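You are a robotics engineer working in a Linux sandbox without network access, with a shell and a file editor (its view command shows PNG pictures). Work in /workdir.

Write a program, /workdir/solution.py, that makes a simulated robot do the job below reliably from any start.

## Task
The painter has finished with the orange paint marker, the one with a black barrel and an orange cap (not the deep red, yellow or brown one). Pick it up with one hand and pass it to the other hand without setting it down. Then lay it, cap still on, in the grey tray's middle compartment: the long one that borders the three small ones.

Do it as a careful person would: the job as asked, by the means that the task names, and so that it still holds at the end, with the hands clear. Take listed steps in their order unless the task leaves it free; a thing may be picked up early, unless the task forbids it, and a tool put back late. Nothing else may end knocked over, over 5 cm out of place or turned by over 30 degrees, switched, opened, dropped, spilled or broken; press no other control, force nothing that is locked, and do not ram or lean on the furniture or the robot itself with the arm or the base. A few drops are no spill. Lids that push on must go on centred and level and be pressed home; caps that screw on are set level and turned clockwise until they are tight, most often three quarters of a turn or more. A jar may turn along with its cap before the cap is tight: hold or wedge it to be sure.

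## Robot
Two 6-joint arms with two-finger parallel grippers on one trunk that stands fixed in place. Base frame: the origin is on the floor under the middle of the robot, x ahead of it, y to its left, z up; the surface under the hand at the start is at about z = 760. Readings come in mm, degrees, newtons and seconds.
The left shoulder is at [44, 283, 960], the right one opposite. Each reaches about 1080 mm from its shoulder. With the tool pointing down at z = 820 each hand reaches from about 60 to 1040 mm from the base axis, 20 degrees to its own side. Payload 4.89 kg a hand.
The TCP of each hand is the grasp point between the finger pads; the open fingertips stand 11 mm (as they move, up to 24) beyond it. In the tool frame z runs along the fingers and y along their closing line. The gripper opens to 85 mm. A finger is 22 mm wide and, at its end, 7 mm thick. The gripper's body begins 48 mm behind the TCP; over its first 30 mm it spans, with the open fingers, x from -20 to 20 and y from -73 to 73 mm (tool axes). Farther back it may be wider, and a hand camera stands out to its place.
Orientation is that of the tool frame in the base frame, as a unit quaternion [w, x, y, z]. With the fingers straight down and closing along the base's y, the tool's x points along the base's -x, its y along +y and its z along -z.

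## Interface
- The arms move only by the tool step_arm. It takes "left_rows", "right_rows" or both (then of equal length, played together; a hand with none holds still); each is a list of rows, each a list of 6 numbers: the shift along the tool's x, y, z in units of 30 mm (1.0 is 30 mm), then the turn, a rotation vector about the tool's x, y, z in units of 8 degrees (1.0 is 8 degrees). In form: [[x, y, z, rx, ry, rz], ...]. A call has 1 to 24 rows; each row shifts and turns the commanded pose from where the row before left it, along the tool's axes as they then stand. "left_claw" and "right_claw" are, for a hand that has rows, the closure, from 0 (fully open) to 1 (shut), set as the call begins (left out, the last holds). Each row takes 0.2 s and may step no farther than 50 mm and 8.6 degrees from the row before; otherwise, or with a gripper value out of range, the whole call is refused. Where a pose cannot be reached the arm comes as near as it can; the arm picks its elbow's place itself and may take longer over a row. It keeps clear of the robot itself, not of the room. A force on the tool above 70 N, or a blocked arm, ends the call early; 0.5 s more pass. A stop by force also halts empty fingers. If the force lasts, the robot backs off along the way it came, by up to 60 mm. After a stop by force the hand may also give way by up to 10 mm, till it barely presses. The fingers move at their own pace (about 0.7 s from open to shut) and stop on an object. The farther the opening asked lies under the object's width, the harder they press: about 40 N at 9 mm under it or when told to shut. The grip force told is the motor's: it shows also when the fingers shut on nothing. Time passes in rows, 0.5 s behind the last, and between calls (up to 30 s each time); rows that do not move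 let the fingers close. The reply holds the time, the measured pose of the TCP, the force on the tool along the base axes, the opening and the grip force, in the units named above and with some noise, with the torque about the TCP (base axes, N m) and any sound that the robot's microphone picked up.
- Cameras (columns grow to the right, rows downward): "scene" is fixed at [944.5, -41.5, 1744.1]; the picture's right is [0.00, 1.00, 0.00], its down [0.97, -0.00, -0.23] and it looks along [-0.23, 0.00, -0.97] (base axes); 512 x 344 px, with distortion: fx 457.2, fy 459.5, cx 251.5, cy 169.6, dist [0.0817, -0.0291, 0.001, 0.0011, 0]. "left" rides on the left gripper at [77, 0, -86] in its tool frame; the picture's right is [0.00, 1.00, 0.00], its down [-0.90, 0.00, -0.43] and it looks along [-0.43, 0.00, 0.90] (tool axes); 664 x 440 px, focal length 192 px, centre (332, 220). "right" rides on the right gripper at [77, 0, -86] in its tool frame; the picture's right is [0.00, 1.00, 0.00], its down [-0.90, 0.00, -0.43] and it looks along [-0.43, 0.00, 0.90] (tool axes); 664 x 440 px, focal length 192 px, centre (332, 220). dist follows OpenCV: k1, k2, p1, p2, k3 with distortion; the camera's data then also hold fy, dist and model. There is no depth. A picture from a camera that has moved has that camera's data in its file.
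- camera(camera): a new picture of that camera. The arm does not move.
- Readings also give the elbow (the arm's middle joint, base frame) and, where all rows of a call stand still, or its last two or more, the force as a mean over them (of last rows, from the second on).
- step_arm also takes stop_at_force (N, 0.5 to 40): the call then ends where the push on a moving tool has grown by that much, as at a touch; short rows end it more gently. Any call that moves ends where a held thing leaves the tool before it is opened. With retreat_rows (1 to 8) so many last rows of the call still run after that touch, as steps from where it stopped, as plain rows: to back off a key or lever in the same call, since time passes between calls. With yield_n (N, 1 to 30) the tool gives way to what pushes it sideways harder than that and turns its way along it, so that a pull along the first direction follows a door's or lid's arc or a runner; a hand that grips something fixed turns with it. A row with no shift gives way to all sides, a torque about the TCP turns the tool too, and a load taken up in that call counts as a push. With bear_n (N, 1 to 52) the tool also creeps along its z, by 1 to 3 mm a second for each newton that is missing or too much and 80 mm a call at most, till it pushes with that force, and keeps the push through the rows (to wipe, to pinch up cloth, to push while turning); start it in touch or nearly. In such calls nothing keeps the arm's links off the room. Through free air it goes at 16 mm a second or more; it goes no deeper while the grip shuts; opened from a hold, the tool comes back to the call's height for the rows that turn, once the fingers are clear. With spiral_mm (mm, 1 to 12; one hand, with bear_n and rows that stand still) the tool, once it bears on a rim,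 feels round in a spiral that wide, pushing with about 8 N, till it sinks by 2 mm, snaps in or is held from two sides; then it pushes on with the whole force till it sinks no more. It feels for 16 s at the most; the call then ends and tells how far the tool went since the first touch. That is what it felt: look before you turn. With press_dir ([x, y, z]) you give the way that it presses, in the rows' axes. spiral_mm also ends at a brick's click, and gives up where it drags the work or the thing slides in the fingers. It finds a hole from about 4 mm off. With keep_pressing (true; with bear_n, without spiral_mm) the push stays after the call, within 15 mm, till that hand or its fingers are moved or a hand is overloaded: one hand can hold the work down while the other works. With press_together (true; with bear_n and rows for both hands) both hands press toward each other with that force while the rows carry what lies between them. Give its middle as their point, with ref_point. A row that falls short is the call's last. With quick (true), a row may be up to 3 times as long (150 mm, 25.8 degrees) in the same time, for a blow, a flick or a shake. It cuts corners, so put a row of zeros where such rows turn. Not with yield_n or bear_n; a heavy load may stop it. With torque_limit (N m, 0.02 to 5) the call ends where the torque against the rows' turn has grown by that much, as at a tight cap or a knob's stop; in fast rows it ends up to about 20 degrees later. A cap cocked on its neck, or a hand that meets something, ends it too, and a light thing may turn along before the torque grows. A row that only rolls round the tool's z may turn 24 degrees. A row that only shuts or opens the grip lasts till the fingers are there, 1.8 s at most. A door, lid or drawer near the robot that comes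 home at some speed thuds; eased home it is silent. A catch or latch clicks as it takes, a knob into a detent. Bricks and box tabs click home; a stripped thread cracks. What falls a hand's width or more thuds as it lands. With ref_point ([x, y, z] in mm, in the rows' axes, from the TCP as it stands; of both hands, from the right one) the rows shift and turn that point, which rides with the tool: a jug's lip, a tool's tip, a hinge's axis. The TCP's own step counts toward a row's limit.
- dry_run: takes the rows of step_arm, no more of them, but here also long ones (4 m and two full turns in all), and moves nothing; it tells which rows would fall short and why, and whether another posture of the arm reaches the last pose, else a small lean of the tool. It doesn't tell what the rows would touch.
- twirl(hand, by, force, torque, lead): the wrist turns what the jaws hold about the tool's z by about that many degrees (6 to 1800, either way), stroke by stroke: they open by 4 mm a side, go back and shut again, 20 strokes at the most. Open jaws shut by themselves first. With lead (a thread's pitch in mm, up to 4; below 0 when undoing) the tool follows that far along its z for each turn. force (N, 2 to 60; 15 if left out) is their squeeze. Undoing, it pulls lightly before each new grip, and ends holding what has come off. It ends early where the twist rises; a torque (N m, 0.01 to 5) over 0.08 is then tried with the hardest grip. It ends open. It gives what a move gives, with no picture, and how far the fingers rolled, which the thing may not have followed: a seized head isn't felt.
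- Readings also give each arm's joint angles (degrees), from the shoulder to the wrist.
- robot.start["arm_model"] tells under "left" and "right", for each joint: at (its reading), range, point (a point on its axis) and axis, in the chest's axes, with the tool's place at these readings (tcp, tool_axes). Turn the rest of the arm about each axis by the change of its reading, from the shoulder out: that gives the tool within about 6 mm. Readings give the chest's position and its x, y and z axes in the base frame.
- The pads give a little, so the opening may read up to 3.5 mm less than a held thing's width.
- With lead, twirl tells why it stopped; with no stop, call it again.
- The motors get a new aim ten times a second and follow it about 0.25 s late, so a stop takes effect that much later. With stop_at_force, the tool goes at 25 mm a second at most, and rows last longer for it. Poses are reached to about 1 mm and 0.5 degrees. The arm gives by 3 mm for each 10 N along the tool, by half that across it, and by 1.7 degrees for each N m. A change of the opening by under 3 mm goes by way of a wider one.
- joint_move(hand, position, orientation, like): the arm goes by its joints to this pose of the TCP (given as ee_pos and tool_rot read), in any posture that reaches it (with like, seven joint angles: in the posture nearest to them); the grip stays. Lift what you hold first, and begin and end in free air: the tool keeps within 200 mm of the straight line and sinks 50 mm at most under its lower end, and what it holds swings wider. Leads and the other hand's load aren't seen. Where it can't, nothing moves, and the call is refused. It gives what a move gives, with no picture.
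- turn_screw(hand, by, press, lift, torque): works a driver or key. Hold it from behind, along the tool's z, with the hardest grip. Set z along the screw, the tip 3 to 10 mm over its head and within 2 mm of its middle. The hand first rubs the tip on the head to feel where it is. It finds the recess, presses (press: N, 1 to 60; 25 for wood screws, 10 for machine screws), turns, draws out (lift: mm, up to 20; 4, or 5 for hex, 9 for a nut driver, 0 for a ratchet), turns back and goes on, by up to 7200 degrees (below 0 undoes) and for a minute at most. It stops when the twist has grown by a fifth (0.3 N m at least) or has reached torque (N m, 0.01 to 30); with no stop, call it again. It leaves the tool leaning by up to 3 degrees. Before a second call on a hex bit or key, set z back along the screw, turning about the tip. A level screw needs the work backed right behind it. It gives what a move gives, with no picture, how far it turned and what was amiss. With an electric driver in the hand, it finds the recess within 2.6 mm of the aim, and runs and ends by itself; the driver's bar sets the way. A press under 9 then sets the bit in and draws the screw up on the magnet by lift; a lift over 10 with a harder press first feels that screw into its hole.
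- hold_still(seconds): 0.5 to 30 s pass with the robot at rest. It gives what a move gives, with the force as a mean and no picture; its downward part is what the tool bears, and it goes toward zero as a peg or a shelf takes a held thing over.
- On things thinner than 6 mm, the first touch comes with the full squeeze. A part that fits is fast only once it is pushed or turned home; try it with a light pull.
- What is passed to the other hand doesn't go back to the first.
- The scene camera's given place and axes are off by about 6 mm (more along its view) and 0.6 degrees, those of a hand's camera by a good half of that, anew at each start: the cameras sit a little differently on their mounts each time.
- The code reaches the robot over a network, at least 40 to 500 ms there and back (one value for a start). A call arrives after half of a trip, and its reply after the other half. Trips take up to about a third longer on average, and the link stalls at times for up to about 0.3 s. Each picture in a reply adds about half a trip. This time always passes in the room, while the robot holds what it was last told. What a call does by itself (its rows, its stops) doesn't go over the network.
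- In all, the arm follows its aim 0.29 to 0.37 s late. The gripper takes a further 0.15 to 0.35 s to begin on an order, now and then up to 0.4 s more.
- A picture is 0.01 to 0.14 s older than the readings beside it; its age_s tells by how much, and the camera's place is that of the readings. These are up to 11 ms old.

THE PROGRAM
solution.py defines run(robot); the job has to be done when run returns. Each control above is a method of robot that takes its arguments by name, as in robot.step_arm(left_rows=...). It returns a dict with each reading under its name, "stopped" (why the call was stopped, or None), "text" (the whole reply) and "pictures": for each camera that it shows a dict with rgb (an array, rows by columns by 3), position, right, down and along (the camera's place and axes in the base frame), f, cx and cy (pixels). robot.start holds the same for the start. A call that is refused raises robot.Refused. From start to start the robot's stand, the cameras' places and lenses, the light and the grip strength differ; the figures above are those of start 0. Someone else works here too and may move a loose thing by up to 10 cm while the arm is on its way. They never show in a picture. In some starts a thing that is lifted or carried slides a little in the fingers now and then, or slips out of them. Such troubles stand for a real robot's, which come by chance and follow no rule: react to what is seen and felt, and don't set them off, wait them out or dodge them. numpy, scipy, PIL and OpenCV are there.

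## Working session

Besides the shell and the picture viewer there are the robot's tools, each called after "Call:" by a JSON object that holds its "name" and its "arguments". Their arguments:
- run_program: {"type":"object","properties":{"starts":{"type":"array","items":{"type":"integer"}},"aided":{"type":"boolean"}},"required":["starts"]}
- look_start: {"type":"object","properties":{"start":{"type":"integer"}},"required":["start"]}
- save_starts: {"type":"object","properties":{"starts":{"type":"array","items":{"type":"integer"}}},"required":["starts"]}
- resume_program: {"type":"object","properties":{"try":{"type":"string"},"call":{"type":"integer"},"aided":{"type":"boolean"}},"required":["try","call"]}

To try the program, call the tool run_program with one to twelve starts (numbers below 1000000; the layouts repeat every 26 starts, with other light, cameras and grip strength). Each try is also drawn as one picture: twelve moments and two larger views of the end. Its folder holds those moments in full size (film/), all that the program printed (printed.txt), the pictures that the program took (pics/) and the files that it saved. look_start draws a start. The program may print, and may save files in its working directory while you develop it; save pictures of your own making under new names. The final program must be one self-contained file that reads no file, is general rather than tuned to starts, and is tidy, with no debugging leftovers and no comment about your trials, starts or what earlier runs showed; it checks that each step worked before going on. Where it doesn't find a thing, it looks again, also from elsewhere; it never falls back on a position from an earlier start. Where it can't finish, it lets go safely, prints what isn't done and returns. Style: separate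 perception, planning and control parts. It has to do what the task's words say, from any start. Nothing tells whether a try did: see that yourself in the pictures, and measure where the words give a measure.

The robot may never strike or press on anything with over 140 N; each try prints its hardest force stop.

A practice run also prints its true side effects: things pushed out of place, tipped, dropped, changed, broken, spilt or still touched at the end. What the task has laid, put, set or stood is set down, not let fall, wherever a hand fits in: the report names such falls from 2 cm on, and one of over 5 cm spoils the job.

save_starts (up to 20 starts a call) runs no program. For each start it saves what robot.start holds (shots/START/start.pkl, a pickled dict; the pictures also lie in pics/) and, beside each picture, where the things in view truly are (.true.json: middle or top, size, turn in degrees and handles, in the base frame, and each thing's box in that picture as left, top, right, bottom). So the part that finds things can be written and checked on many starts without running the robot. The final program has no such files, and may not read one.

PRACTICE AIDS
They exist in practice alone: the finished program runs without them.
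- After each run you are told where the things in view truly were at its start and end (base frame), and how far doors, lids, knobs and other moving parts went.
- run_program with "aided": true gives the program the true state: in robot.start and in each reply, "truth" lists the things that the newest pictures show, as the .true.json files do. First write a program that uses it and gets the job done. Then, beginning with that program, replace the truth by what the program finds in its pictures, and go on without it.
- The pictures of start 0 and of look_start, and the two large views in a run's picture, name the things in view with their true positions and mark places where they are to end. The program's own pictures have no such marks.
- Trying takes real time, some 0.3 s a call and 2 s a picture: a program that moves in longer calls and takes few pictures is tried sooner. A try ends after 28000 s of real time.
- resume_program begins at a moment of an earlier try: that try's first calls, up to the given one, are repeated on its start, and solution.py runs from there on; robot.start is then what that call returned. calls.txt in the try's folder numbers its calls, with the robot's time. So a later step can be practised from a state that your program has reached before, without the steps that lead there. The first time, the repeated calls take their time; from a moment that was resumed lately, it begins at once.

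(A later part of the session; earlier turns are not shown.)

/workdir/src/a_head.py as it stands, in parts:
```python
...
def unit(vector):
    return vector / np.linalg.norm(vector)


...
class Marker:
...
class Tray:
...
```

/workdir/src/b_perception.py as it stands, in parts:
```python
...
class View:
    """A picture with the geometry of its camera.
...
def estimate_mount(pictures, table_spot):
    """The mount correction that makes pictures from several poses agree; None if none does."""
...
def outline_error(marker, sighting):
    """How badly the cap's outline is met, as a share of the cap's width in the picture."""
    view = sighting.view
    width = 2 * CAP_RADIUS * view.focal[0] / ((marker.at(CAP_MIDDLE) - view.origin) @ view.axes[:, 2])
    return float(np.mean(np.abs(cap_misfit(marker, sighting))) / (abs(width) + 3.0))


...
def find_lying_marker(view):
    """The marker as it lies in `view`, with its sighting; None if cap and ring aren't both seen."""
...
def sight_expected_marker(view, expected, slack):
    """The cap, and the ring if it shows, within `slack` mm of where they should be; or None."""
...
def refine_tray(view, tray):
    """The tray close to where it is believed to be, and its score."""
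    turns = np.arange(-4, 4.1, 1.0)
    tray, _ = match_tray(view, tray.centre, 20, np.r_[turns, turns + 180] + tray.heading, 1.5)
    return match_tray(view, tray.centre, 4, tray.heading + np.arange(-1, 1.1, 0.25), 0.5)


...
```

```bash
cd /workdir; cat src/b_perception.py
```

```text
# ----------------------------------------------------------------------------------------------
# Perception
# ----------------------------------------------------------------------------------------------

class View:
    """A picture with the geometry of its camera.

    `mount` corrects the camera's stated place: a shift and a turn, both in its own axes.
    """

    def __init__(self, picture, on_hand, mount=np.zeros(6)):
        self.picture, self.on_hand = picture, on_hand
        self.rgb = np.asarray(picture["rgb"])
        stated = np.array([picture["right"], picture["down"], picture["along"]], float).T
        self.origin = np.array(picture["position"], float) + stated @ mount[:3]
        self.axes = stated @ Rotation.from_rotvec(mount[3:], degrees=True).as_matrix()
        self.focal = np.array([picture["f"], picture.get("fy", picture["f"])], float)
        self.centre = np.array([picture["cx"], picture["cy"]], float)
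        self.dist = np.array(picture.get("dist", np.zeros(5)), float)

    def _distortion(self, flat):
        k1, k2, p1, p2, k3 = self.dist
        x, y = np.clip(flat[..., 0], -1, 1), np.clip(flat[..., 1], -1, 1)
        r2 = x * x + y * y
        radial = r2 * (k1 + r2 * (k2 + r2 * k3))
        return np.stack([x * radial + 2 * p1 * x * y + p2 * (r2 + 2 * x * x),
                         y * radial + 2 * p2 * x * y + p1 * (r2 + 2 * y * y)], -1)

    def project(self, points):
        local = (points - self.origin) @ self.axes
        flat = local[..., :2] / np.maximum(local[..., 2:], 1e-3)
        if self.dist.any():
            flat = flat + self._distortion(flat)
        return flat * self.focal + self.centre

    def on_level(self, pixels, z):
        """Where the rays through `pixels` meet the level `z`."""
        flat = seen = (pixels - self.centre) / self.focal
        for _ in range(4 if self.dist.any() else 0):
            flat = seen - self._distortion(flat)
        rays = np.concatenate([flat, np.ones_like(flat[..., :1])], -1) @ self.axes.T
        return self.origin + rays * (z - self.origin[2]) / np.minimum(rays[..., 2:], -1e-3)

    def is_open(self, pixels):
        """Which pixels lie in the picture and can't be covered by the camera's own gripper."""
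        height, width = self.rgb.shape[:2]
        inside = np.all((pixels >= 1) & (pixels <= [width - 2, height - 2]), -1)
        if self.on_hand:
            flat = (pixels - self.centre) / self.focal
            inside &= flat[..., 1] < 0.04 + 0.6 * np.maximum(np.abs(flat[..., 0]) - 0.47, 0.0)
        return inside

    def sample(self, image, points):
        """The values of `image` at a 2D array of points; NaN where they aren't in open view."""
        pixels = self.project(points)
        values = cv2.remap(image.astype(np.float32), np.clip(pixels, -9, 9999).astype(np.float32),
                           None, cv2.INTER_LINEAR)
        values[~self.is_open(pixels)] = np.nan
        return values

    @property
    def log_brightness(self):
        return np.log(cv2.cvtColor(self.rgb, cv2.COLOR_RGB2GRAY) + 10.0)


def level_grid(centre, half_size, step):
    """A square, level grid of points around `centre`: x grows with the row, y with the column."""
    ticks = np.arange(-int(half_size / step), int(half_size / step) + 1) * step
    x, y = np.meshgrid(ticks, ticks, indexing="ij")
    return centre + np.stack([x, y, np.zeros_like(x)], -1)


# --- How a hand's camera sits on its mount

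def table_texture(view, grid):
    """The table as seen from straight above, at even contrast, and where that can be trusted."""
    top = view.sample(view.log_brightness, grid)
    steep = np.linalg.norm((grid - view.origin)[..., :2], axis=-1) < 1.5 * (view.origin[2] - TABLE_Z)
    trusted = cv2.erode((np.isfinite(top) & steep).astype(np.uint8), np.ones((29, 29)))
    top = np.nan_to_num(top, nan=4.0)
    detail = cv2.GaussianBlur(top, (0, 0), 1.5) - cv2.GaussianBlur(top, (0, 0), 7)
    detail /= np.sqrt(cv2.GaussianBlur(detail * detail, (0, 0), 9) + 4e-4)
    return np.clip(128 + 50 * detail, 0, 255).astype(np.uint8), trusted


def match_table_spots(first, second, grid):
    """The pixels at which two views show the same spots of the table."""
    (top_a, trusted_a), (top_b, trusted_b) = table_texture(first, grid), table_texture(second, grid)
    spots = cv2.goodFeaturesToTrack(top_a, 150, 0.05, 12, mask=trusted_a & trusted_b, blockSize=9)
    if spots is None:
        return np.zeros((0, 2)), np.zeros((0, 2))
    window = dict(winSize=(25, 25), maxLevel=1)
    there, found, _ = cv2.calcOpticalFlowPyrLK(top_a, top_b, spots, None, **window)
    back, refound, _ = cv2.calcOpticalFlowPyrLK(top_b, top_a, there, None, **window)
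    good = (found & refound).ravel().astype(bool) & (np.linalg.norm(back - spots, axis=-1).ravel() < 0.4)

    def points(cells):
        return grid[0, 0] + np.pad(cells[good, 0, ::-1], ((0, 0), (0, 1)))

    return first.project(points(spots)), second.project(points(there))


def estimate_mount(pictures, table_spot):
    """The mount correction that makes pictures from several poses agree; None if none does."""
    grid = level_grid(table_spot, 260, 1.0)
    views = [View(picture, True) for picture in pictures]
    matches = [(i, j, *match_table_spots(views[i], views[j], grid))
               for i in range(len(views)) for j in range(i)]

    def mismatch(mount):
        moved = [View(picture, True, mount) for picture in pictures]
        return np.concatenate([moved[j].project(moved[i].on_level(a, TABLE_Z)) - b
                               for i, j, a, b in matches])

    def residuals(mount):
        return np.r_[mismatch(mount).ravel(), mount[:3] / 6.0, mount[3:] / 0.6]

    mount = np.zeros(6)
    for loss in ("soft_l1", "cauchy"):
        mount = least_squares(residuals, mount, loss=loss, f_scale=0.5).x
    agreeing = np.linalg.norm(mismatch(mount), axis=1) < 1.0
    return mount if agreeing.sum() >= max(40, 0.5 * len(agreeing)) else None


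# --- The marker: an orange cap, a black barrel and an orange ring near the tail

OUTLINE_NORMALS = np.array([direction(angle)[:2] for angle in range(0, 360, 15)]).T


@dataclass(frozen=True)
class Patch:
    """A connected patch of pixels that have the cap's hue."""
    centre: np.ndarray
    extent: np.ndarray
    area: int
    colour: np.ndarray

    @property
    def hue(self):
        return hue_of(self.colour)

    @property
    def saturation(self):
        return 1.0 - self.colour[2] / self.colour[0]


@dataclass(frozen=True)
class Sighting:
    view: View
    cap: Patch
    ring: Patch = None


def hue_of(rgb):
    """0 for pure red, 1 for pure yellow."""
    return (rgb[..., 1] - rgb[..., 2]) / np.maximum(rgb[..., 0] - rgb[..., 2], 1.0)


def without_colour_cast(rgb):
    """The picture with its dark parts, the table and the grippers, made neutral."""
    rgb = rgb.astype(np.float32)
    brightest = rgb.max(-1)
    dark = np.median(rgb[(brightest > 15) & (brightest <= max(np.median(brightest), 90))], axis=0)
    return rgb * np.clip(dark[0] / np.maximum(dark, 1.0), 0.9, 1.4).astype(np.float32)


def orange_patches(view):
    rgb = without_colour_cast(view.rgb)
    chroma = rgb[..., 0] - rgb[..., 2]
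    hue = hue_of(cv2.GaussianBlur(rgb, (0, 0), 0.7))
    mask = (chroma > 20) & (chroma > 0.3 * rgb[..., 0]) & (hue > 0.08) & (hue < 0.36)
    count, labels, boxes, _ = cv2.connectedComponentsWithStats(mask.astype(np.uint8))
    patches = []
    for label in np.flatnonzero(boxes[:count, cv2.CC_STAT_AREA] >= 3):
        if label == 0:
            continue
        left, top, width, height, _ = boxes[label]
        box = np.s_[top:top + height, left:left + width]
        strength = np.where(labels[box] == label, chroma[box], 0)
        peak = np.percentile(strength[strength > 0], 80)
        body = (strength > 0.45 * peak).astype(np.uint8)
        trimmed = cv2.morphologyEx(np.pad(body, 1), cv2.MORPH_OPEN, np.ones((3, 3)))[1:-1, 1:-1]
        rows, columns = np.nonzero(trimmed if trimmed.sum() > max(30, 0.7 * body.sum()) else body)
        pixels = np.c_[columns + left, rows + top]
        patches.append(Patch(centre=np.average(pixels, axis=0, weights=strength[rows, columns]),
                             extent=(pixels @ OUTLINE_NORMALS).max(0) + 0.4, area=len(pixels),
                             colour=np.median(rgb[box][strength >= 0.85 * peak], axis=0)))
    return patches


def cap_outline(marker, view):
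    """Pixels round both ends of the cap."""
    side = unit(np.cross(marker.axis, view.origin - marker.tail))
    circle = OUTLINE_NORMALS.T @ np.array([side, np.cross(marker.axis, side)])
    return view.project(np.r_[marker.at(CAP_START) + CAP_RADIUS * circle,
                              marker.at(MARKER_LENGTH) + 0.9 * CAP_RADIUS * circle])


def surface_pixel(marker, view, station):
    """The pixel at the middle of what `view` shows of the barrel at `station`."""
    towards = view.origin - marker.at(station)
    outwards = unit(towards - (towards @ marker.axis) * marker.axis)
    return view.project(marker.at(station) + 0.75 * BARREL_RADIUS * outwards)


def cap_misfit(marker, sighting):
    return sighting.cap.extent - (cap_outline(marker, sighting.view) @ OUTLINE_NORMALS).max(0)


def fit_marker(sightings, guess, constraints):
    """The marker that best explains the sightings and keeps `constraints(marker)` small."""
    def build(change):
        axis = unit(guess.axis + change[3:] / 100.0)
        return Marker(guess.at(CAP_MIDDLE) + change[:3] - CAP_MIDDLE * axis, axis)

    def residuals(change):
        marker = build(change)
        parts = [constraints(marker), change / 200.0]
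        for sighting in sightings:
            parts.append(0.5 * cap_misfit(marker, sighting))
            if sighting.ring is not None:
                miss = sighting.ring.centre - surface_pixel(marker, sighting.view, RING_STATION)
                parts.append(np.tile(0.7 * miss, 4))
        return np.concatenate(parts)

    return build(least_squares(residuals, np.zeros(6), loss="soft_l1", max_nfev=40).x)


def lies_on_table(marker):
    return np.array([(marker.at(MARKER_LENGTH / 2)[2] - LYING_Z) / 3.0, marker.axis[2] / 0.015])


def outline_error(marker, sighting):
    """How badly the cap's outline is met, as a share of the cap's width in the picture."""
    view = sighting.view
    width = 2 * CAP_RADIUS * view.focal[0] / ((marker.at(CAP_MIDDLE) - view.origin) @ view.axes[:, 2])
    return float(np.mean(np.abs(cap_misfit(marker, sighting))) / (abs(width) + 3.0))


def has_dark_barrel(marker, sighting):
    stations = np.linspace(RING_STATION + 8, CAP_START - 8, 12)
    pixels = np.array([surface_pixel(marker, sighting.view, station) for station in stations])
    brightness = sighting.view.rgb.max(-1).astype(np.float32)
    values = cv2.remap(brightness, pixels[None].astype(np.float32), None, cv2.INTER_LINEAR)
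    return np.percentile(values, 30) < 0.4 * sighting.cap.colour[0]


def is_cap_coloured(patch):
    """Vivid orange: neither the red cap's hue nor the brown cap's dullness."""
    return 0.11 < patch.hue < 0.3 and patch.saturation > 0.62 and patch.colour[0] > 160


def find_lying_marker(view):
    """The marker as it lies in `view`, with its sighting; None if cap and ring aren't both seen."""
    patches = orange_patches(view)
    best, best_cost = None, np.inf
    for cap in (patch for patch in patches if patch.area >= 25 and is_cap_coloured(patch)):
        cap_point = view.on_level(cap.centre, LYING_Z)
        for ring in (patch for patch in patches if patch.area < 0.5 * cap.area):
            span = cap_point - view.on_level(ring.centre, LYING_Z)
            if not 0.7 < np.linalg.norm(span) / (CAP_MIDDLE - RING_STATION) < 1.6:
                continue
            sighting = Sighting(view, cap, ring)
            guess = Marker(cap_point - CAP_MIDDLE * unit(span), unit(span))
            marker = fit_marker([sighting], guess, lies_on_table)
            error = outline_error(marker, sighting)
            ring_miss = np.linalg.norm(ring.centre - surface_pixel(marker, view, RING_STATION))
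            lift = marker.at(MARKER_LENGTH / 2)[2] - LYING_Z
            cost = error + 0.03 * ring_miss + 0.001 * abs(lift)
            if cost < min(best_cost, 0.2) and -15 < lift < 50 and has_dark_barrel(marker, sighting):
                best, best_cost = (marker, sighting), cost
    return best


def sight_expected_marker(view, expected, slack):
    """The cap, and the ring if it shows, within `slack` mm of where they should be; or None."""
    patches = [patch for patch in orange_patches(view) if 0.1 < patch.hue < 0.32]
    outline = cap_outline(expected, view)
    area = cv2.contourArea(cv2.convexHull(outline.astype(np.float32)))

    def nearest(candidates, station, reach):
        pixel = surface_pixel(expected, view, station)
        limit = reach * view.focal[0] / np.linalg.norm(expected.at(station) - view.origin)
        close = [patch for patch in candidates if np.linalg.norm(patch.centre - pixel) < limit]
        return min(close, key=lambda patch: np.linalg.norm(patch.centre - pixel), default=None)

    cap = nearest([patch for patch in patches
                   if 0.25 * area < patch.area < 3 * area and patch.saturation > 0.55], CAP_MIDDLE, slack)
    if cap is None:
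        return None
    return Sighting(view, cap, nearest([p for p in patches if p.area < 0.3 * area], RING_STATION, 6.0))


# --- The tray: a light rim and four dividers, matched as a line drawing

def tray_lines():
    """Each line as (axis it runs along, offset across it, start, end, outward side or 0)."""
    end_rim, side_rim = TRAY_HALF_LENGTH - TRAY_RIM_WIDTH / 2, TRAY_HALF_WIDTH - TRAY_RIM_WIDTH / 2
    lines = [(0, side * side_rim, -100, 100, side) for side in (-1, 1)]
    lines += [(1, side * end_rim, -75, 75, side) for side in (-1, 1)]
    lines += [(0, y, -100, 100, 0) for y in LONG_DIVIDERS_Y]
    return lines + [(1, x, -75, LONG_DIVIDERS_Y[0] - 3, 0) for x in CROSS_DIVIDERS_X]


def tray_scores(top, step):
    """For each cell of a top view: how well a tray fits that is centred there, along the rows."""
    total, seen, length = np.zeros_like(top), np.zeros_like(top), 0.0
    for axis, offset, start, end, outward in tray_lines():
        def slid(image, distance, along):
            return np.roll(image, -int(round(distance / step)), axis=along)

        def brighter_than(distance, scale):
            return np.tanh(np.maximum(top - slid(top, distance, 1 - axis), 0) / scale)

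        if outward:
            response = np.sqrt(brighter_than(6 * outward, 0.8) * brighter_than(-6 * outward, 0.25))
        else:
            response = np.minimum(brighter_than(5, 0.2), brighter_than(-5, 0.2))
        cells = int((end - start) / step) | 1
        kernel = (1, cells) if axis == 0 else (cells, 1)
        for store, values in ((total, np.nan_to_num(response)), (seen, np.isfinite(response))):
            summed = cv2.boxFilter(values.astype(np.float32), -1, kernel, normalize=False)
            store += slid(slid(summed, offset, 1 - axis), (start + end) / 2, axis)
        length += cells
    return total / np.maximum(seen, 0.45 * length)


def match_tray(view, centre, reach, headings, step):
    """The best fitting tray within `reach` of `centre`, and its score from 0 to 1."""
    centre = at_height(centre, TRAY_TOP_Z - 1.5)
    top = view.sample(view.log_brightness, level_grid(centre, reach + 165, step))
    middle, span = len(top) // 2, int(reach / step)
    best_score, best = -1.0, None
    for heading in headings:
        turn = cv2.getRotationMatrix2D((middle, middle), -heading, 1.0)
        scores = tray_scores(cv2.warpAffine(top, turn, top.shape, borderValue=np.nan), step)
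        window = scores[middle - span:middle + span + 1, middle - span:middle + span + 1]
        row, column = np.unravel_index(np.argmax(window), window.shape)
        if window[row, column] > best_score:
            shift = (row - span) * direction(heading) + (column - span) * direction(heading + 90)
            best_score, best = float(window[row, column]), Tray(centre + step * shift, float(heading))
    return best, best_score


def refine_tray(view, tray):
    """The tray close to where it is believed to be, and its score."""
    turns = np.arange(-4, 4.1, 1.0)
    tray, _ = match_tray(view, tray.centre, 20, np.r_[turns, turns + 180] + tray.heading, 1.5)
    return match_tray(view, tray.centre, 4, tray.heading + np.arange(-1, 1.1, 0.25), 0.5)


def find_tray(view, centre, reach):
    """The tray anywhere within `reach` of `centre`, and its score."""
    tray, _ = match_tray(view, centre, reach, np.arange(-90, 90, 4), 3.0)
    return refine_tray(view, tray)
```

```bash
cd /workdir; cat dev/lib0.py dev/show.py dev/t_start.py; cat solution.py
```

```text
import pickle, numpy as np
from scipy.spatial.transform import Rotation as Rot
def pose(r,h):
    w,x,y,z=r[h+'_tool_rot']; return np.array(r[h+'_ee_pos'],float),Rot.from_quat([x,y,z,w]).as_matrix()
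def ori(yaw=0,pitch=0,roll=0):
    return Rot.from_euler('ZXY',[yaw,roll,180-pitch],degrees=True).as_matrix()
def hv(a): return np.array([np.cos(np.radians(a)),np.sin(np.radians(a)),0])
def rows(p0,R0,p1,R1,n):
    rv=Rot.from_matrix(R0.T@R1).as_rotvec(); out=[]
    for i in range(n):
        R=R0@Rot.from_rotvec(rv*i/n).as_matrix()
        out.append([float(v) for v in np.r_[R.T@(p1-p0)/n/30,np.degrees(rv)/n/8]])
    return out
class B:
    def __init__(s,robot): s.robot=robot; s.r=robot.start; s.n=0; s.T={}; s.up(robot.start)
    def up(s,r):
        for t in r.get('truth',[]): s.T[t['name']]=t
    def go(s,mm=40,claw={},extra={},**tg):
        n=1
        for h,(p,R) in tg.items():
            p0,R0=pose(s.r,h)
            n=max(n,int(np.ceil(np.linalg.norm(np.array(p)-p0)/mm)),int(np.ceil(np.degrees(Rot.from_matrix(R0.T@R).magnitude())/8)))
        n=min(n,24)
        kw=dict(extra)
        for h,(p,R) in tg.items():
            kw[h+'_rows']=rows(*pose(s.r,h),np.array(p,float),R,n)
            if h in claw: kw[h+'_claw']=claw[h]
        s.r=s.robot.step_arm(**kw)
        print('go',n,s.r['stopped'],s.r['clock'],[l for l in s.r['text'].split('\n') if not l.startswith(('left','right','chest','clock'))])
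        for h,(p,R) in tg.items():
            p0,R0=pose(s.r,h); print('  ',h,p0,'err',np.round(p0-p,1),round(np.degrees(Rot.from_matrix(R0.T@R).magnitude()),2),s.r[h+'_grip_width'],s.r[h+'_finger_force'],s.r[h+'_force'],s.r[h+'_joint angles'])
        return s.r
    def claw(s,h,c,n=1):
        s.r=s.robot.step_arm(**{h+'_rows':[[0]*6]*n,h+'_claw':c})
        print('claw',h,c,s.r['stopped'],s.r['clock'],[(s.r[k+'_ee_pos'],s.r[k+'_grip_width'],s.r[k+'_finger_force'],s.r[k+'_force']) for k in ('left','right')])
    def snap(s,c,tag):
        r=dict(s.r); r.update(s.robot.camera(camera=c)); s.up(r)
        pickle.dump(r,open(f'{tag}.pkl','wb'))
        print('snap',tag,[(n,s.T[n]['centre'],s.T[n]['yaw'],s.T[n]['tilt']) for n in ('orange paint marker','orange marker cap','marker tray') if n in s.T]); return r
import sys,pickle,cv2,numpy as np
# show.py out scale cols files...
out,sc,cols=sys.argv[1],float(sys.argv[2]),int(sys.argv[3]); ims=[]
for f in sys.argv[4:]:
    if f.endswith('pkl'):
        im=list(pickle.load(open(f,'rb'))['pictures'].values())[0]['rgb'][:,:,::-1]
    else: im=cv2.imread(f)
    im=cv2.resize(im,(int(664*sc),int(440*sc)),interpolation=cv2.INTER_CUBIC)
    cv2.putText(im,f.split('/')[-1],(5,18),0,0.6,(0,255,0),2); ims.append(im)
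while len(ims)%cols: ims.append(ims[0]*0)
cv2.imwrite(out,np.vstack([np.hstack(ims[i:i+cols]) for i in range(0,len(ims),cols)]))
import sys,time,pickle,json,numpy as np
exec(open('src/a_head.py').read()+open('src/b_perception.py').read())
np.set_printoptions(suppress=True,linewidth=200,precision=1)
for s in range(40):
    d=pickle.load(open(f'shots/{s}/start.pkl','rb'))
    t=[x for x in json.load(open(f'shots/{s}/pics/000_scene.true.json'))['things'] if x['name']=='tray'][0]['top']
    off=np.array([t[0]-960,t[1]+94,0]); o=[];t0=time.time()
    for c in ('scene','left','right'):
        v=View(d['pictures'][c],c!='scene')
        if sys.argv[1]=='m':
            f=find_lying_marker(v)
            o.append('%-38s'%('-' if f is None else '%s %.0f e%.2f'%(f[0].at(61.5)-off-[898,156,767],heading_of(f[0].axis)-57,outline_error(*f))))
        else:
            tr,sc=find_tray(v,np.array([750,0,0]),420)
            o.append('%-38s'%('%.2f %s %.1f'%(sc,(tr.compartment-t)[:2],tr.heading)))
    print(s,*o,round(time.time()-t0,1))
import pickle, numpy as np
from scipy.spatial.transform import Rotation as Rot
def pose(r,h):
    w,x,y,z=r[h+'_tool_rot']; return np.array(r[h+'_ee_pos'],float),Rot.from_quat([x,y,z,w]).as_matrix()
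def ori(yaw=0,pitch=0,roll=0):
    return Rot.from_euler('ZXY',[yaw,roll,180-pitch],degrees=True).as_matrix()
def hv(a): return np.array([np.cos(np.radians(a)),np.sin(np.radians(a)),0])
def rows(p0,R0,p1,R1,n):
    rv=Rot.from_matrix(R0.T@R1).as_rotvec(); out=[]
    for i in range(n):
        R=R0@Rot.from_rotvec(rv*i/n).as_matrix()
        out.append([float(v) for v in np.r_[R.T@(p1-p0)/n/30,np.degrees(rv)/n/8]])
    return out
class B:
    def __init__(s,robot): s.robot=robot; s.r=robot.start; s.n=0; s.T={}; s.up(robot.start)
    def up(s,r):
        for t in r.get('truth',[]): s.T[t['name']]=t
    def go(s,mm=40,claw={},extra={},**tg):
        n=1
        for h,(p,R) in tg.items():
            p0,R0=pose(s.r,h)
            n=max(n,int(np.ceil(np.linalg.norm(np.array(p)-p0)/mm)),int(np.ceil(np.degrees(Rot.from_matrix(R0.T@R).magnitude())/8)))
        n=min(n,24)
        kw=dict(extra)
        for h,(p,R) in tg.items():
            kw[h+'_rows']=rows(*pose(s.r,h),np.array(p,float),R,n)
            if h in claw: kw[h+'_claw']=claw[h]
        s.r=s.robot.step_arm(**kw)
        print('go',n,s.r['stopped'],s.r['clock'],[l for l in s.r['text'].split('\n') if not l.startswith(('left','right','chest','clock'))])
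        for h,(p,R) in tg.items():
            p0,R0=pose(s.r,h); print('  ',h,p0,'err',np.round(p0-p,1),round(np.degrees(Rot.from_matrix(R0.T@R).magnitude()),2),s.r[h+'_grip_width'],s.r[h+'_finger_force'],s.r[h+'_force'],s.r[h+'_joint angles'])
        return s.r
    def claw(s,h,c,n=1):
        s.r=s.robot.step_arm(**{h+'_rows':[[0]*6]*n,h+'_claw':c})
        print('claw',h,c,s.r['stopped'],s.r['clock'],[(s.r[k+'_ee_pos'],s.r[k+'_grip_width'],s.r[k+'_finger_force'],s.r[k+'_force']) for k in ('left','right')])
    def snap(s,c,tag):
        r=dict(s.r); r.update(s.robot.camera(camera=c)); s.up(r)
        pickle.dump(r,open(f'{tag}.pkl','wb'))
        print('snap',tag,[(n,s.T[n]['centre'],s.T[n]['yaw'],s.T[n]['tilt']) for n in ('orange paint marker','orange marker cap','marker tray') if n in s.T]); return r
def run(robot):
    b=B(robot)
    b.go(left=([850,150,900],ori(0)))
    print(robot.dry_run(left_rows=[[-2,0,0,0,0,0],[-4,0,0,0,0,0]])['text'])
    print(robot.dry_run(left_rows=[[0,0,0,0,0,12],[0,0,0,0,0,12]])['text'])
    b.go(left=([1010,150,900],ori(0)))
    b.r=robot.step_arm(left_rows=[[1,0,0,0,0,0]]); print(b.r['left_ee_pos'],b.r['stopped'])
    b.r=robot.step_arm(left_rows=[[1,0,0,0,0,0]]); print(b.r['left_ee_pos'],b.r['stopped'])
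    b.go(left=([800,150,900],ori(0)))
    b.go(left=([800,150,900],ori(90)))
    b.go(left=([800,150,900],ori(178)))
    b.r=robot.step_arm(left_rows=[[0,0,0,0,0,1]]); print(b.r['left_joint angles'],b.r['stopped'])
```

View /workdir/start0/pics/000_scene.png

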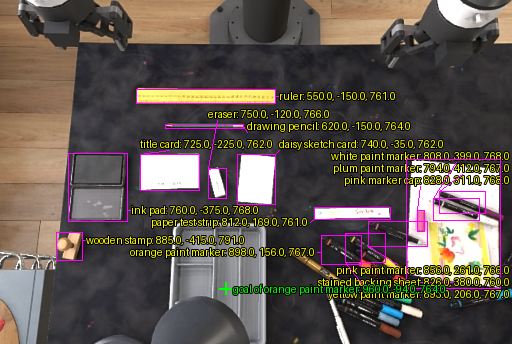

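```bash
cd /workdir; ls runs/005_start0; python dev/show.py dev/a.png 0.75 4 runs/005_start0/l{1,2,3,4,5,6,7,8}.pkl runs/005_start0/r{1,2,3,4,5,6,7,8}.pkl; cat runs/005_start0/printed.txt | cut -c1-260 | head -120
```

```text
calls.txt
cl0.pkl
cl1.pkl
cl2.pkl
cr0.pkl
cr1.pkl
cr2.pkl
film
film.png
l1.pkl
l10.pkl
l11.pkl
l2.pkl
l3.pkl
l4.pkl
l5.pkl
l6.pkl
l7.pkl
l8.pkl
l9.pkl
pics
printed.txt
r1.pkl
r10.pkl
r2.pkl
r3.pkl
r4.pkl
r5.pkl
r6.pkl
r7.pkl
r8.pkl
r9.pkl
s2.pkl
s3.pkl
s4.pkl
solution.py
go 7 None 2.3 []
   left [699.7 230.7 899.9] err [-0.3  0.7 -0.1] 0.3 85.3 0.1 [0.4, 0.4, 0.1] [5.0, 29.4, 0.0, 89.2, 118.8, 90.1, -45.1]
   right [ 699.6 -200.9  898.5] err [-0.4 -0.9 -1.5] 0.24 85.3 0.0 [0.4, -0.8, -0.1] [7.6, 30.7, 0.0, 87.3, 117.9, 90.2, 57.6]
snap cl0 [('orange paint marker', [898.0, 156.0, 767.0], -123.0, 89)]
snap cr0 [('orange paint marker', [898.0, 156.0, 767.0], -123.0, 89)]
go 7 None 5.1 []
   left [740.4 230.1 899.8] err [ 0.4  0.1 -0.2] 0.4 85.3 0.0 [0.7, 0.1, 0.4] [5.2, 29.1, 0.0, 98.1, 146.8, 91.5, 5.1]
   right [ 740.3 -199.2  902.2] err [0.3 0.8 2.2] 0.14 85.3 0.0 [0.2, -0.2, -0.7] [8.2, 30.1, 0.0, 96.2, 146.0, 92.8, 7.7]
snap cl1 [('orange paint marker', [898.0, 156.0, 767.0], -123.0, 89)]
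snap cr1 [('orange paint marker', [898.0, 156.0, 767.0], -123.0, 89)]
go 7 None 7.8 []
   left [698.6 229.4 900.7] err [-1.4 -0.6  0.7] 0.46 85.3 0.0 [0.8, 0.0, 0.0] [5.1, 29.3, 0.0, 89.4, 118.9, 90.2, 55.4]
   right [ 698.4 -200.2  898. ] err [-1.6 -0.2 -2. ] 0.38 85.3 0.0 [-0.7, -0.4, -0.2] [7.5, 30.5, 0.0, 87.9, 118.6, 89.9, -42.7]
snap cl2 [('orange paint marker', [898.0, 156.0, 767.0], -123.0, 89)]
snap cr2 [('orange paint marker', [898.0, 156.0, 767.0], -123.0, 89)]
go 7 None 10.6 []
   left [877.8 121.2 866.1] err [ 2.7  0.4 -0.9] 0.54 85.3 0.1 [0.4, -0.2, -0.2] [11.3, 61.7, 0.0, 36.0, 97.2, 90.2, 68.0]
   right [869.5 -92.1 896.6] err [-0.5  1.9  2.6] 0.32 85.3 0.1 [-0.5, -0.1, -0.7] [14.3, 52.0, 0.0, 55.2, 121.5, 93.7, 13.8]
snap l1 [('orange paint marker', [898.0, 156.0, 767.0], -123.0, 89), ('orange marker cap', [924.0, 197.0, 767.0], -123.0, 89), ('marker tray', [960.0, -110.0, 777.0], 0.0, 0)]
snap r1 [('orange paint marker', [898.0, 156.0, 767.0], -123.0, 89), ('orange marker cap', [924.0, 197.0, 767.0], -123.0, 89), ('marker tray', [960.0, -110.0, 777.0], 0.0, 0)]
go 12 None 14.4 []
   left [873.8 119.2 815.9] err [-1.7 -1.3 -1.1] 0.38 29.6 0.1 [-0.3, 0.2, 0.4] [11.3, 62.5, 0.0, 42.0, 104.6, 89.7, 69.1]
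   right [ 602.4 -201.6  876.2] err [ 2.4 -1.6 -3.8] 0.48 85.3 0.0 [-0.5, -0.7, -0.1] [-3.1, 20.3, 0.0, 112.6, 131.5, 62.0, -93.8]
snap l2 [('orange paint marker', [898.0, 156.0, 767.0], -123.0, 89), ('orange marker cap', [924.0, 197.0, 767.0], -123.0, 89), ('marker tray', [960.0, -110.0, 777.0], 0.0, 0)]
go 1 None 15.7 []
   left [875.  121.  800.2] err [-0.5  0.5  0.2] 0.21 29.6 0.0 [0.1, -0.5, 0.1] [11.3, 63.6, 0.0, 42.2, 105.8, 90.1, 69.1]
go 6 stopped in row 6 (left hand): the force on the tool changed by as much as was asked; the commanded pose now lies on the row's line, as far along as the tool got 17.7 ["stopped in row 6 (left hand): the force on the tool changed by as much as was asked; th
   left [876.  119.  783.6] err [ 0.5 -1.5  5.6] 0.41 29.6 0.1 [0.9, 0.8, 1.5] [11.4, 64.9, 0.0, 42.2, 107.0, 90.1, 68.7]
go 1 None 18.7 []
   left [875.7 119.9 785.7] err [-0.3  0.9 -0.4] 0.0 29.6 0.1 [-0.5, -0.4, -0.6] [11.4, 64.7, 0.0, 42.2, 106.9, 90.1, 68.6]
snap l3 [('orange paint marker', [898.0, 156.0, 767.0], -123.0, 89), ('orange marker cap', [924.0, 197.0, 767.0], -123.0, 89), ('marker tray', [960.0, -110.0, 777.0], 0.0, 0)]
claw left 1.0 None 20.6 [([875.7, 119.9, 785.6], 11.9, 39.7, [-0.6, 0.6, 1.9]), ([602.4, -201.6, 876.2], 85.3, 0.0, [0.2, 0.1, -0.9])]
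snap l4 [('orange paint marker', [899.0, 155.0, 767.0], -180.0, 89), ('orange marker cap', [925.0, 196.0, 767.0], 179.0, 89), ('marker tray', [960.0, -110.0, 777.0], 0.0, 0)]
go 3 None 22.3 []
   left [876.7 119.  827.2] err [ 1.  -0.9  1.6] 0.0 11.9 40.3 [0.4, -0.1, -0.7] [11.4, 62.7, 0.0, 39.9, 102.6, 90.2, 68.7]
snap l5 [('orange paint marker', [899.0, 154.0, 808.0], -180.0, 89), ('orange marker cap', [925.0, 195.0, 809.0], 179.0, 89), ('marker tray', [960.0, -110.0, 777.0], 0.0, 0)]
go 19 None 27.2 []
   left [598.4 132.  823. ] err [-1.6  2.  -2.6] 0.44 11.9 39.7 [0.8, 0.0, 0.4] [15.5, 29.1, 0.0, 103.8, 133.3, 90.0, -74.4]
snap l6 [('orange paint marker', [599.0, 90.0, 804.0], 43.0, 89), ('orange marker cap', [600.0, 41.0, 805.0], 41.0, 90), ('marker tray', [960.0, -110.0, 777.0], 0.0, 0)]
go 12 None 30.8 []
   right [529.2  20.2 817.2] err [-0.8  0.2  0.2] 0.31 85.3 0.0 [0.0, 0.4, -0.1] [41.3, 40.0, 0.0, 115.7, 192.9, 117.9, 31.9]
snap r2 [('orange paint marker', [599.0, 90.0, 804.0], 45.0, 89), ('orange marker cap', [600.0, 41.0, 805.0], 44.0, 89), ('marker tray', [960.0, -110.0, 777.0], 0.0, 0)]
snap s2 [('orange paint marker', [599.0, 90.0, 804.0], 45.0, 89), ('orange marker cap', [600.0, 41.0, 805.0], 44.0, 90), ('marker tray', [960.0, -110.0, 777.0], 0.0, 0)]
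go 12 None 34.5 []
   right [599.5  41.7 881.3] err [-0.5 -1.3  1. ] 0.26 38.3 0.1 [0.6, -0.7, -0.2] [20.8, 31.8, 0.0, 96.6, 138.8, 64.1, -66.9]
snap r3 [('orange paint marker', [599.0, 90.0, 804.0], 45.0, 89), ('orange marker cap', [600.0, 41.0, 805.0], 44.0, 90), ('marker tray', [960.0, -110.0, 777.0], 0.0, 0)]
snap l7 [('orange paint marker', [599.0, 90.0, 804.0], 45.0, 89), ('orange marker cap', [600.0, 41.0, 805.0], 44.0, 90), ('marker tray', [960.0, -110.0, 777.0], 0.0, 0)]
go 5 stopped in row 5 (right hand): the force on the tool changed by as much as was asked; the commanded pose now lies on the row's line, as far along as the tool got 38.7 ["stopped in row 5 (right hand): the force on the tool changed by as much as was asked; 
   right [601.4  72.8 826.4] err [ 1.4 -3.1  7.9] 0.48 38.3 0.0 [0.8, -0.4, -0.2] [23.2, 38.9, 0.0, 95.0, 145.7, 64.0, -64.1]
snap r4 [('orange paint marker', [599.0, 90.0, 804.0], 50.0, 89), ('orange marker cap', [600.0, 42.0, 804.0], 49.0, 89), ('marker tray', [960.0, -110.0, 777.0], 0.0, 0)]
snap l8 [('orange paint marker', [599.0, 90.0, 804.0], 51.0, 89), ('orange marker cap', [600.0, 42.0, 804.0], 50.0, 89), ('marker tray', [960.0, -110.0, 777.0], 0.0, 0)]
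snap s3 [('orange paint marker', [599.0, 90.0, 804.0], 51.0, 89), ('orange marker cap', [600.0, 42.0, 804.0], 50.0, 89), ('marker tray', [960.0, -110.0, 777.0], 0.0, 0)]
claw right 1.0 None 41.1 [([599.5, 132.7, 822.5], 11.9, 39.8, [4.0, 1.4, -0.8]), ([600.6, 72.9, 826.3], 12.4, 39.8, [-3.7, 0.0, 0.3])]
claw left 0.55 None 42.7 [([598.4, 132.7, 822.3], 38.9, 0.0, [-0.4, 1.1, -0.3]), ([601.4, 72.9, 826.3], 12.4, 39.7, [0.8, -0.5, -0.8])]
go 4 None 44.3 []
   left [598.4 151.6 883.2] err [ 0.  -1.1  0.9] 0.0 38.9 0.0 [-0.2, -0.8, -0.1] [13.6, 22.8, 0.0, 102.7, 126.0, 90.0, -76.3]
snap r5 [('orange paint marker', [601.0, 91.0, 804.0], 74.0, 89), ('orange marker cap', [602.0, 42.0, 804.0], 73.0, 89), ('marker tray', [960.0, -110.0, 777.0], 0.0, 0)]
go 12 None 47.8 []
   right [760.9 -94.1 829.9] err [ 0.9 -0.1 -0.1] 0.5 12.4 40.0 [-0.5, 0.0, 0.2] [17.6, 42.8, 0.0, 91.7, 161.6, 98.3, 15.9]
   left [730.4  57.4 848.6] err [ 0.4  1.4 -1.4] 0.3 85.0 0.0 [0.5, -0.6, 0.1] [6.2, 42.3, 0.0, 87.1, 134.5, 50.4, -81.9]
snap r6 [('orange paint marker', [778.0, -94.0, 807.0], 0.0, 89), ('orange marker cap', [730.0, -95.0, 807.0], 0.0, 89), ('marker tray', [960.0, -110.0, 777.0], 0.0, 0)]
snap l9 [('orange paint marker', [778.0, -94.0, 807.0], 0.0, 89), ('orange marker cap', [730.0, -95.0, 807.0], 0.0, 89), ('marker tray', [960.0, -110.0, 777.0], 0.0, 0)]
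go 5 None 50.3 []
   right [923.  -96.  826.6] err [-2.  -2.  -3.4] 0.28 12.4 39.7 [0.0, -0.7, -0.3] [14.0, 59.9, 0.0, 57.2, 144.2, 96.5, 12.2]
   left [909.3  57.8 859.3] err [-0.7  1.8 -0.7] 0.69 84.8 0.1 [0.1, -0.8, -0.4] [7.8, 60.1, 0.0, 49.3, 124.2, 63.1, -58.5]
snap r7 [('orange paint marker', [940.0, -96.0, 804.0], 9.0, 89), ('orange marker cap', [892.0, -97.0, 805.0], 9.0, 89), ('marker tray', [960.0, -110.0, 777.0], 0.0, 0)]
snap l10 [('orange paint marker', [940.0, -95.0, 804.0], 9.0, 89), ('orange marker cap', [892.0, -97.0, 805.0], 9.0, 89), ('marker tray', [960.0, -110.0, 777.0], 0.0, 0)]
go 10 stopped in row 10 (right hand): the force on the tool changed by as much as was asked; the commanded pose now lies on the row's line, as far along as the tool got 53.6 ["stopped in row 10 (right hand): the force on the tool changed by as much as was aske
   right [924.5 -92.2 793.5] err [-0.5  1.8 13.5] 0.28 12.4 39.5 [-0.1, -0.1, 1.1] [14.2, 62.8, 0.0, 56.5, 146.6, 96.6, 12.4]
snap r8 [('orange paint marker', [942.0, -92.0, 771.0], 16.0, 89), ('orange marker cap', [894.0, -93.0, 771.0], 18.0, 89), ('marker tray', [960.0, -110.0, 777.0], 0.0, 0)]
snap l11 [('orange paint marker', [942.0, -92.0, 771.0], 15.0, 89), ('orange marker cap', [894.0, -93.0, 771.0], 16.0, 89), ('marker tray', [960.0, -110.0, 777.0], 0.0, 0)]
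go 1 None 55.2 []
   right [924.6 -93.6 794.3] err [ 0.1 -1.4 -1.2] 0.42 12.4 40.3 [0.9, -0.8, -0.8] [14.0, 62.7, 0.0, 56.8, 146.6, 96.4, 12.9]
claw right 0.75 None 56.5 [([909.2, 57.8, 859.3], 85.3, 0.1, [-0.8, 0.3, 0.2]), ([924.6, -93.5, 794.4], 21.0, 0.1, [0.3, 0.4, -0.2])]
go 4 None 58.1 []
   right [923.  -88.9 854.8] err [-1.5  3.3  1.3] 0.26 21.0 0.1 [0.5, -0.6, -0.1] [14.4, 58.3, 0.0, 55.8, 141.4, 96.7, 12.6]
snap r9 [('orange paint marker', [942.0, -92.0, 771.0], 0.0, 89), ('orange marker cap', [894.0, -93.0, 771.0], 0.0, 89), ('marker tray', [960.0, -109.0, 777.0], 0.0, 0)]
go 10 None 61.2 []
   right [872.  -96.3 893.8] err [ 2.  -2.3 -0.2] 0.24 85.0 0.0 [0.0, 0.5, -0.8] [13.9, 52.0, 0.0, 55.7, 122.2, 93.6, 13.3]
   left [651.2 304.6 949.6] err [ 1.2  4.6 -0.4] 0.28 85.1 0.1 [0.0, 0.3, 0.1] [-1.8, 18.4, 0.0, 97.6, 116.1, 89.9, -1.6]
snap r10 [('orange paint marker', [942.0, -92.0, 771.0], 0.0, 89), ('orange marker cap', [894.0, -93.0, 771.0], 0.0, 89), ('marker tray', [960.0, -109.0, 777.0], 0.0, 0)]
snap s4 [('orange paint marker', [942.0, -92.0, 771.0], 0.0, 89), ('orange marker cap', [894.0, -93.0, 771.0], 0.0, 89), ('marker tray', [960.0, -109.0, 777.0], 0.0, 0)]
```

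View /workdir/dev/a.png

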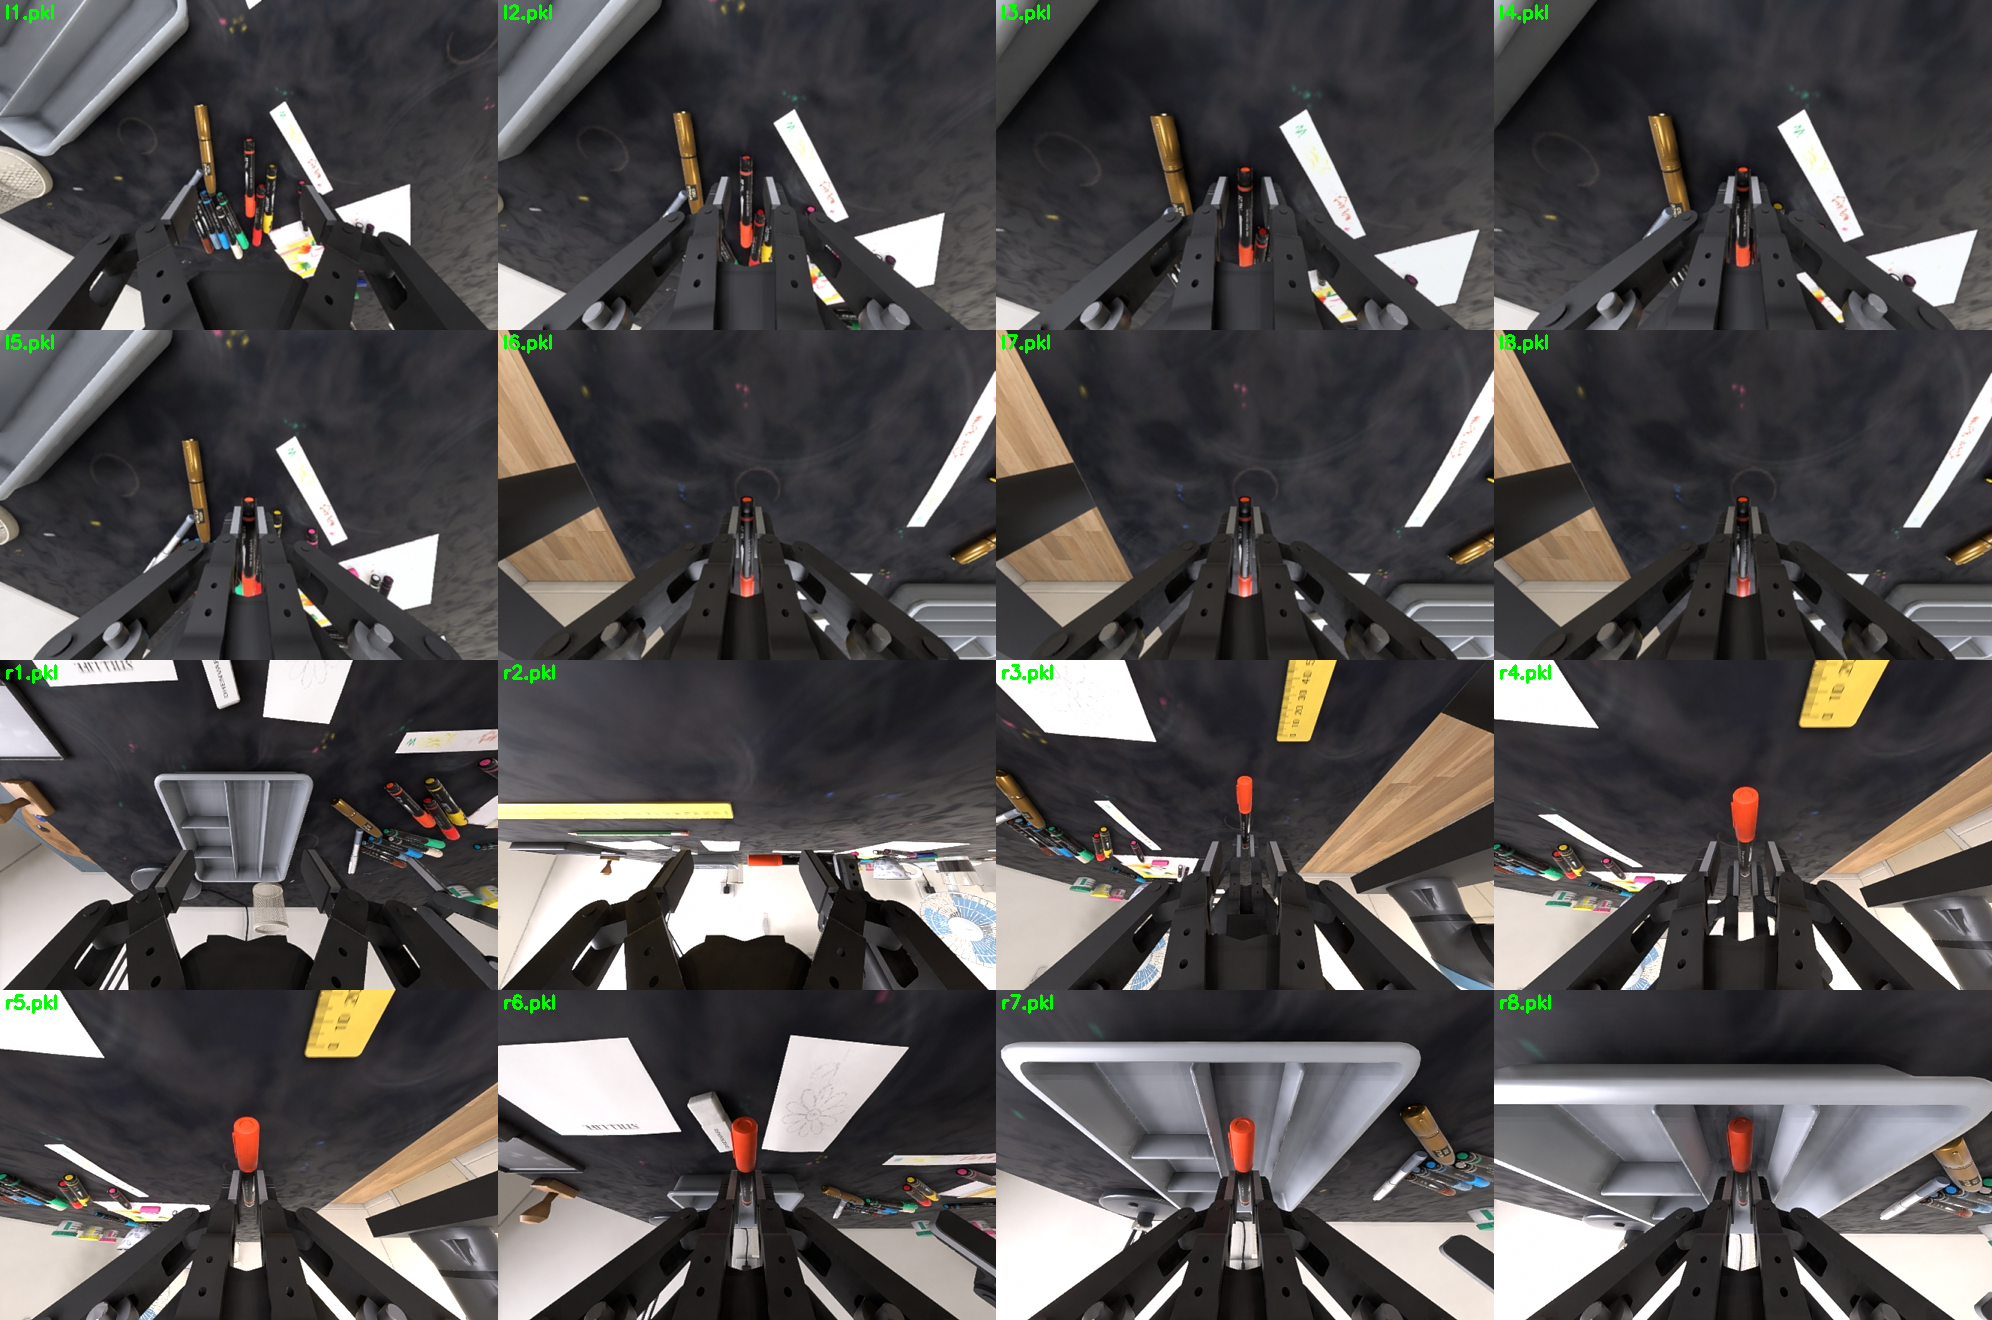

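```bash
cd /workdir; cat > dev/t_close.py <<'EOF'
import sys,time,pickle,json,numpy as np
exec(open('src/a_head.py').read()+open('src/b_perception.py').read())
np.set_printoptions(suppress=True,linewidth=200,precision=2)
L=lambda t: pickle.load(open(f'runs/005_start0/{t}.pkl','rb'))
pic=lambda d:list(d['pictures'].values())[0]
M={}
for h,y in (('l',230),('r',-200)):
    t0=time.time(); M[h]=estimate_mount([pic(L(f'c{h}{i}')) for i in range(3)],np.array([700,y,760.])); print(h,M[h],time.time()-t0)
def truth(d):
    T={t['name']:t for t in d['truth']}
    b,c=np.array(T['orange paint marker']['centre']),np.array(T['orange marker cap']['centre'])
    a=unit(c-b); return Marker(b-61.5*a,a)
for t in 'l1 l2 l3 l4 l5 l6 r1 r3 r4 r5 r6 r7 r8 r9 r10 l9 l10 l11'.split():
    d=L(t); v=View(pic(d),True,M[t[0]]); tm=truth(d)
    t0=time.time(); f=find_lying_marker(v); dt=time.time()-t0
    s=sight_expected_marker(v,tm,15)
    print(t,'-' if f is None else (f[0].ends-tm.ends).round(1).tolist()+[round(outline_error(*f),3)],round(dt,1),'| exp',None if s is None else (s.cap.area,s.ring is not None and s.ring.area,round(outline_error(tm,s),3)))
    if t in('r1','r6','r7','r8','r9','r10'):
        t0=time.time();tr,sc=refine_tray(v,Tray(np.array([965,-105,790.]),2.)); print('   tray',tr,sc,time.time()-t0)
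EOF
python dev/t_close.py
```

```text
l [ 0.93  3.01  1.44 -0.4  -0.2  -0.32] 1.3432939052581787
r [ 1.58  1.54  6.55  0.13 -0.31  0.05] 0.6761627197265625
l1 [[-0.7, -0.8, 2.5], [-1.2, -0.4, 3.4], 0.051] 0.3 | exp (367, 58, 0.088)
l2 [[-1.0, -1.3, 2.6], [-1.6, -0.9, 3.7], 0.092] 0.7 | exp (475, 78, 0.133)
l3 - 0.8 | exp (480, 83, 0.194)
l4 [[-1.0, 1.4, -0.5], [-0.4, 1.0, -0.6], 0.17] 0.2 | exp (502, 72, 0.18)
l5 - 0.3 | exp (465, 72, 0.216)
l6 - 0.1 | exp (456, 68, 0.216)
r1 [[112.0, 191.8, -12.6], [-19.1, -31.4, 3.3], 0.079] 0.3 | exp (336, 59, 0.15)
   tray Tray(centre=array([ 958.37, -109.89,  793.5 ]), heading=0.0) 0.7152047157287598 1.509169578552246
r3 [[0.9, 1.3, 1.5], [-1.7, 1.2, -1.3], 0.017] 0.3 | exp (926, 24, 0.057)
r4 - 0.2 | exp (2171, False, 0.093)
r5 - 0.0 | exp (2141, 16, 0.057)
r6 - 0.1 | exp (2008, 33, 0.086)
   tray Tray(centre=array([ 940.63, -127.59,  793.5 ]), heading=-3.0) 0.0 1.2884082794189453
r7 - 0.0 | exp (2049, 6, 0.079)
   tray Tray(centre=array([ 958.5, -110. ,  793.5]), heading=-0.25) 0.6263827681541443 1.5601511001586914
r8 [[4.7, -0.5, -1.3], [4.7, 1.6, -3.5], 0.026] 0.1 | exp (1782, 14, 0.083)
   tray Tray(centre=array([ 958.99, -114.  ,  793.5 ]), heading=-0.5) 0.29072707891464233 1.6718635559082031
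r9 [[5.6, -1.4, -4.2], [5.6, 1.1, -5.7], 0.03] 0.1 | exp (1129, 32, 0.109)
   tray Tray(centre=array([ 959. , -109. ,  793.5]), heading=-0.25) 0.7583684325218201 1.7768959999084473
r10 [[6.2, -1.5, -5.9], [6.2, 1.6, -6.1], 0.038] 0.1 | exp (405, 25, 0.093)
   tray Tray(centre=array([ 959. , -109.5,  793.5]), heading=-0.25) 0.7003208994865417 1.6303222179412842
l9 - 0.1 | exp (276, False, 0.058)
l10 - 0.1 | exp (327, 31, 0.043)
l11 - 0.0 | exp None
```

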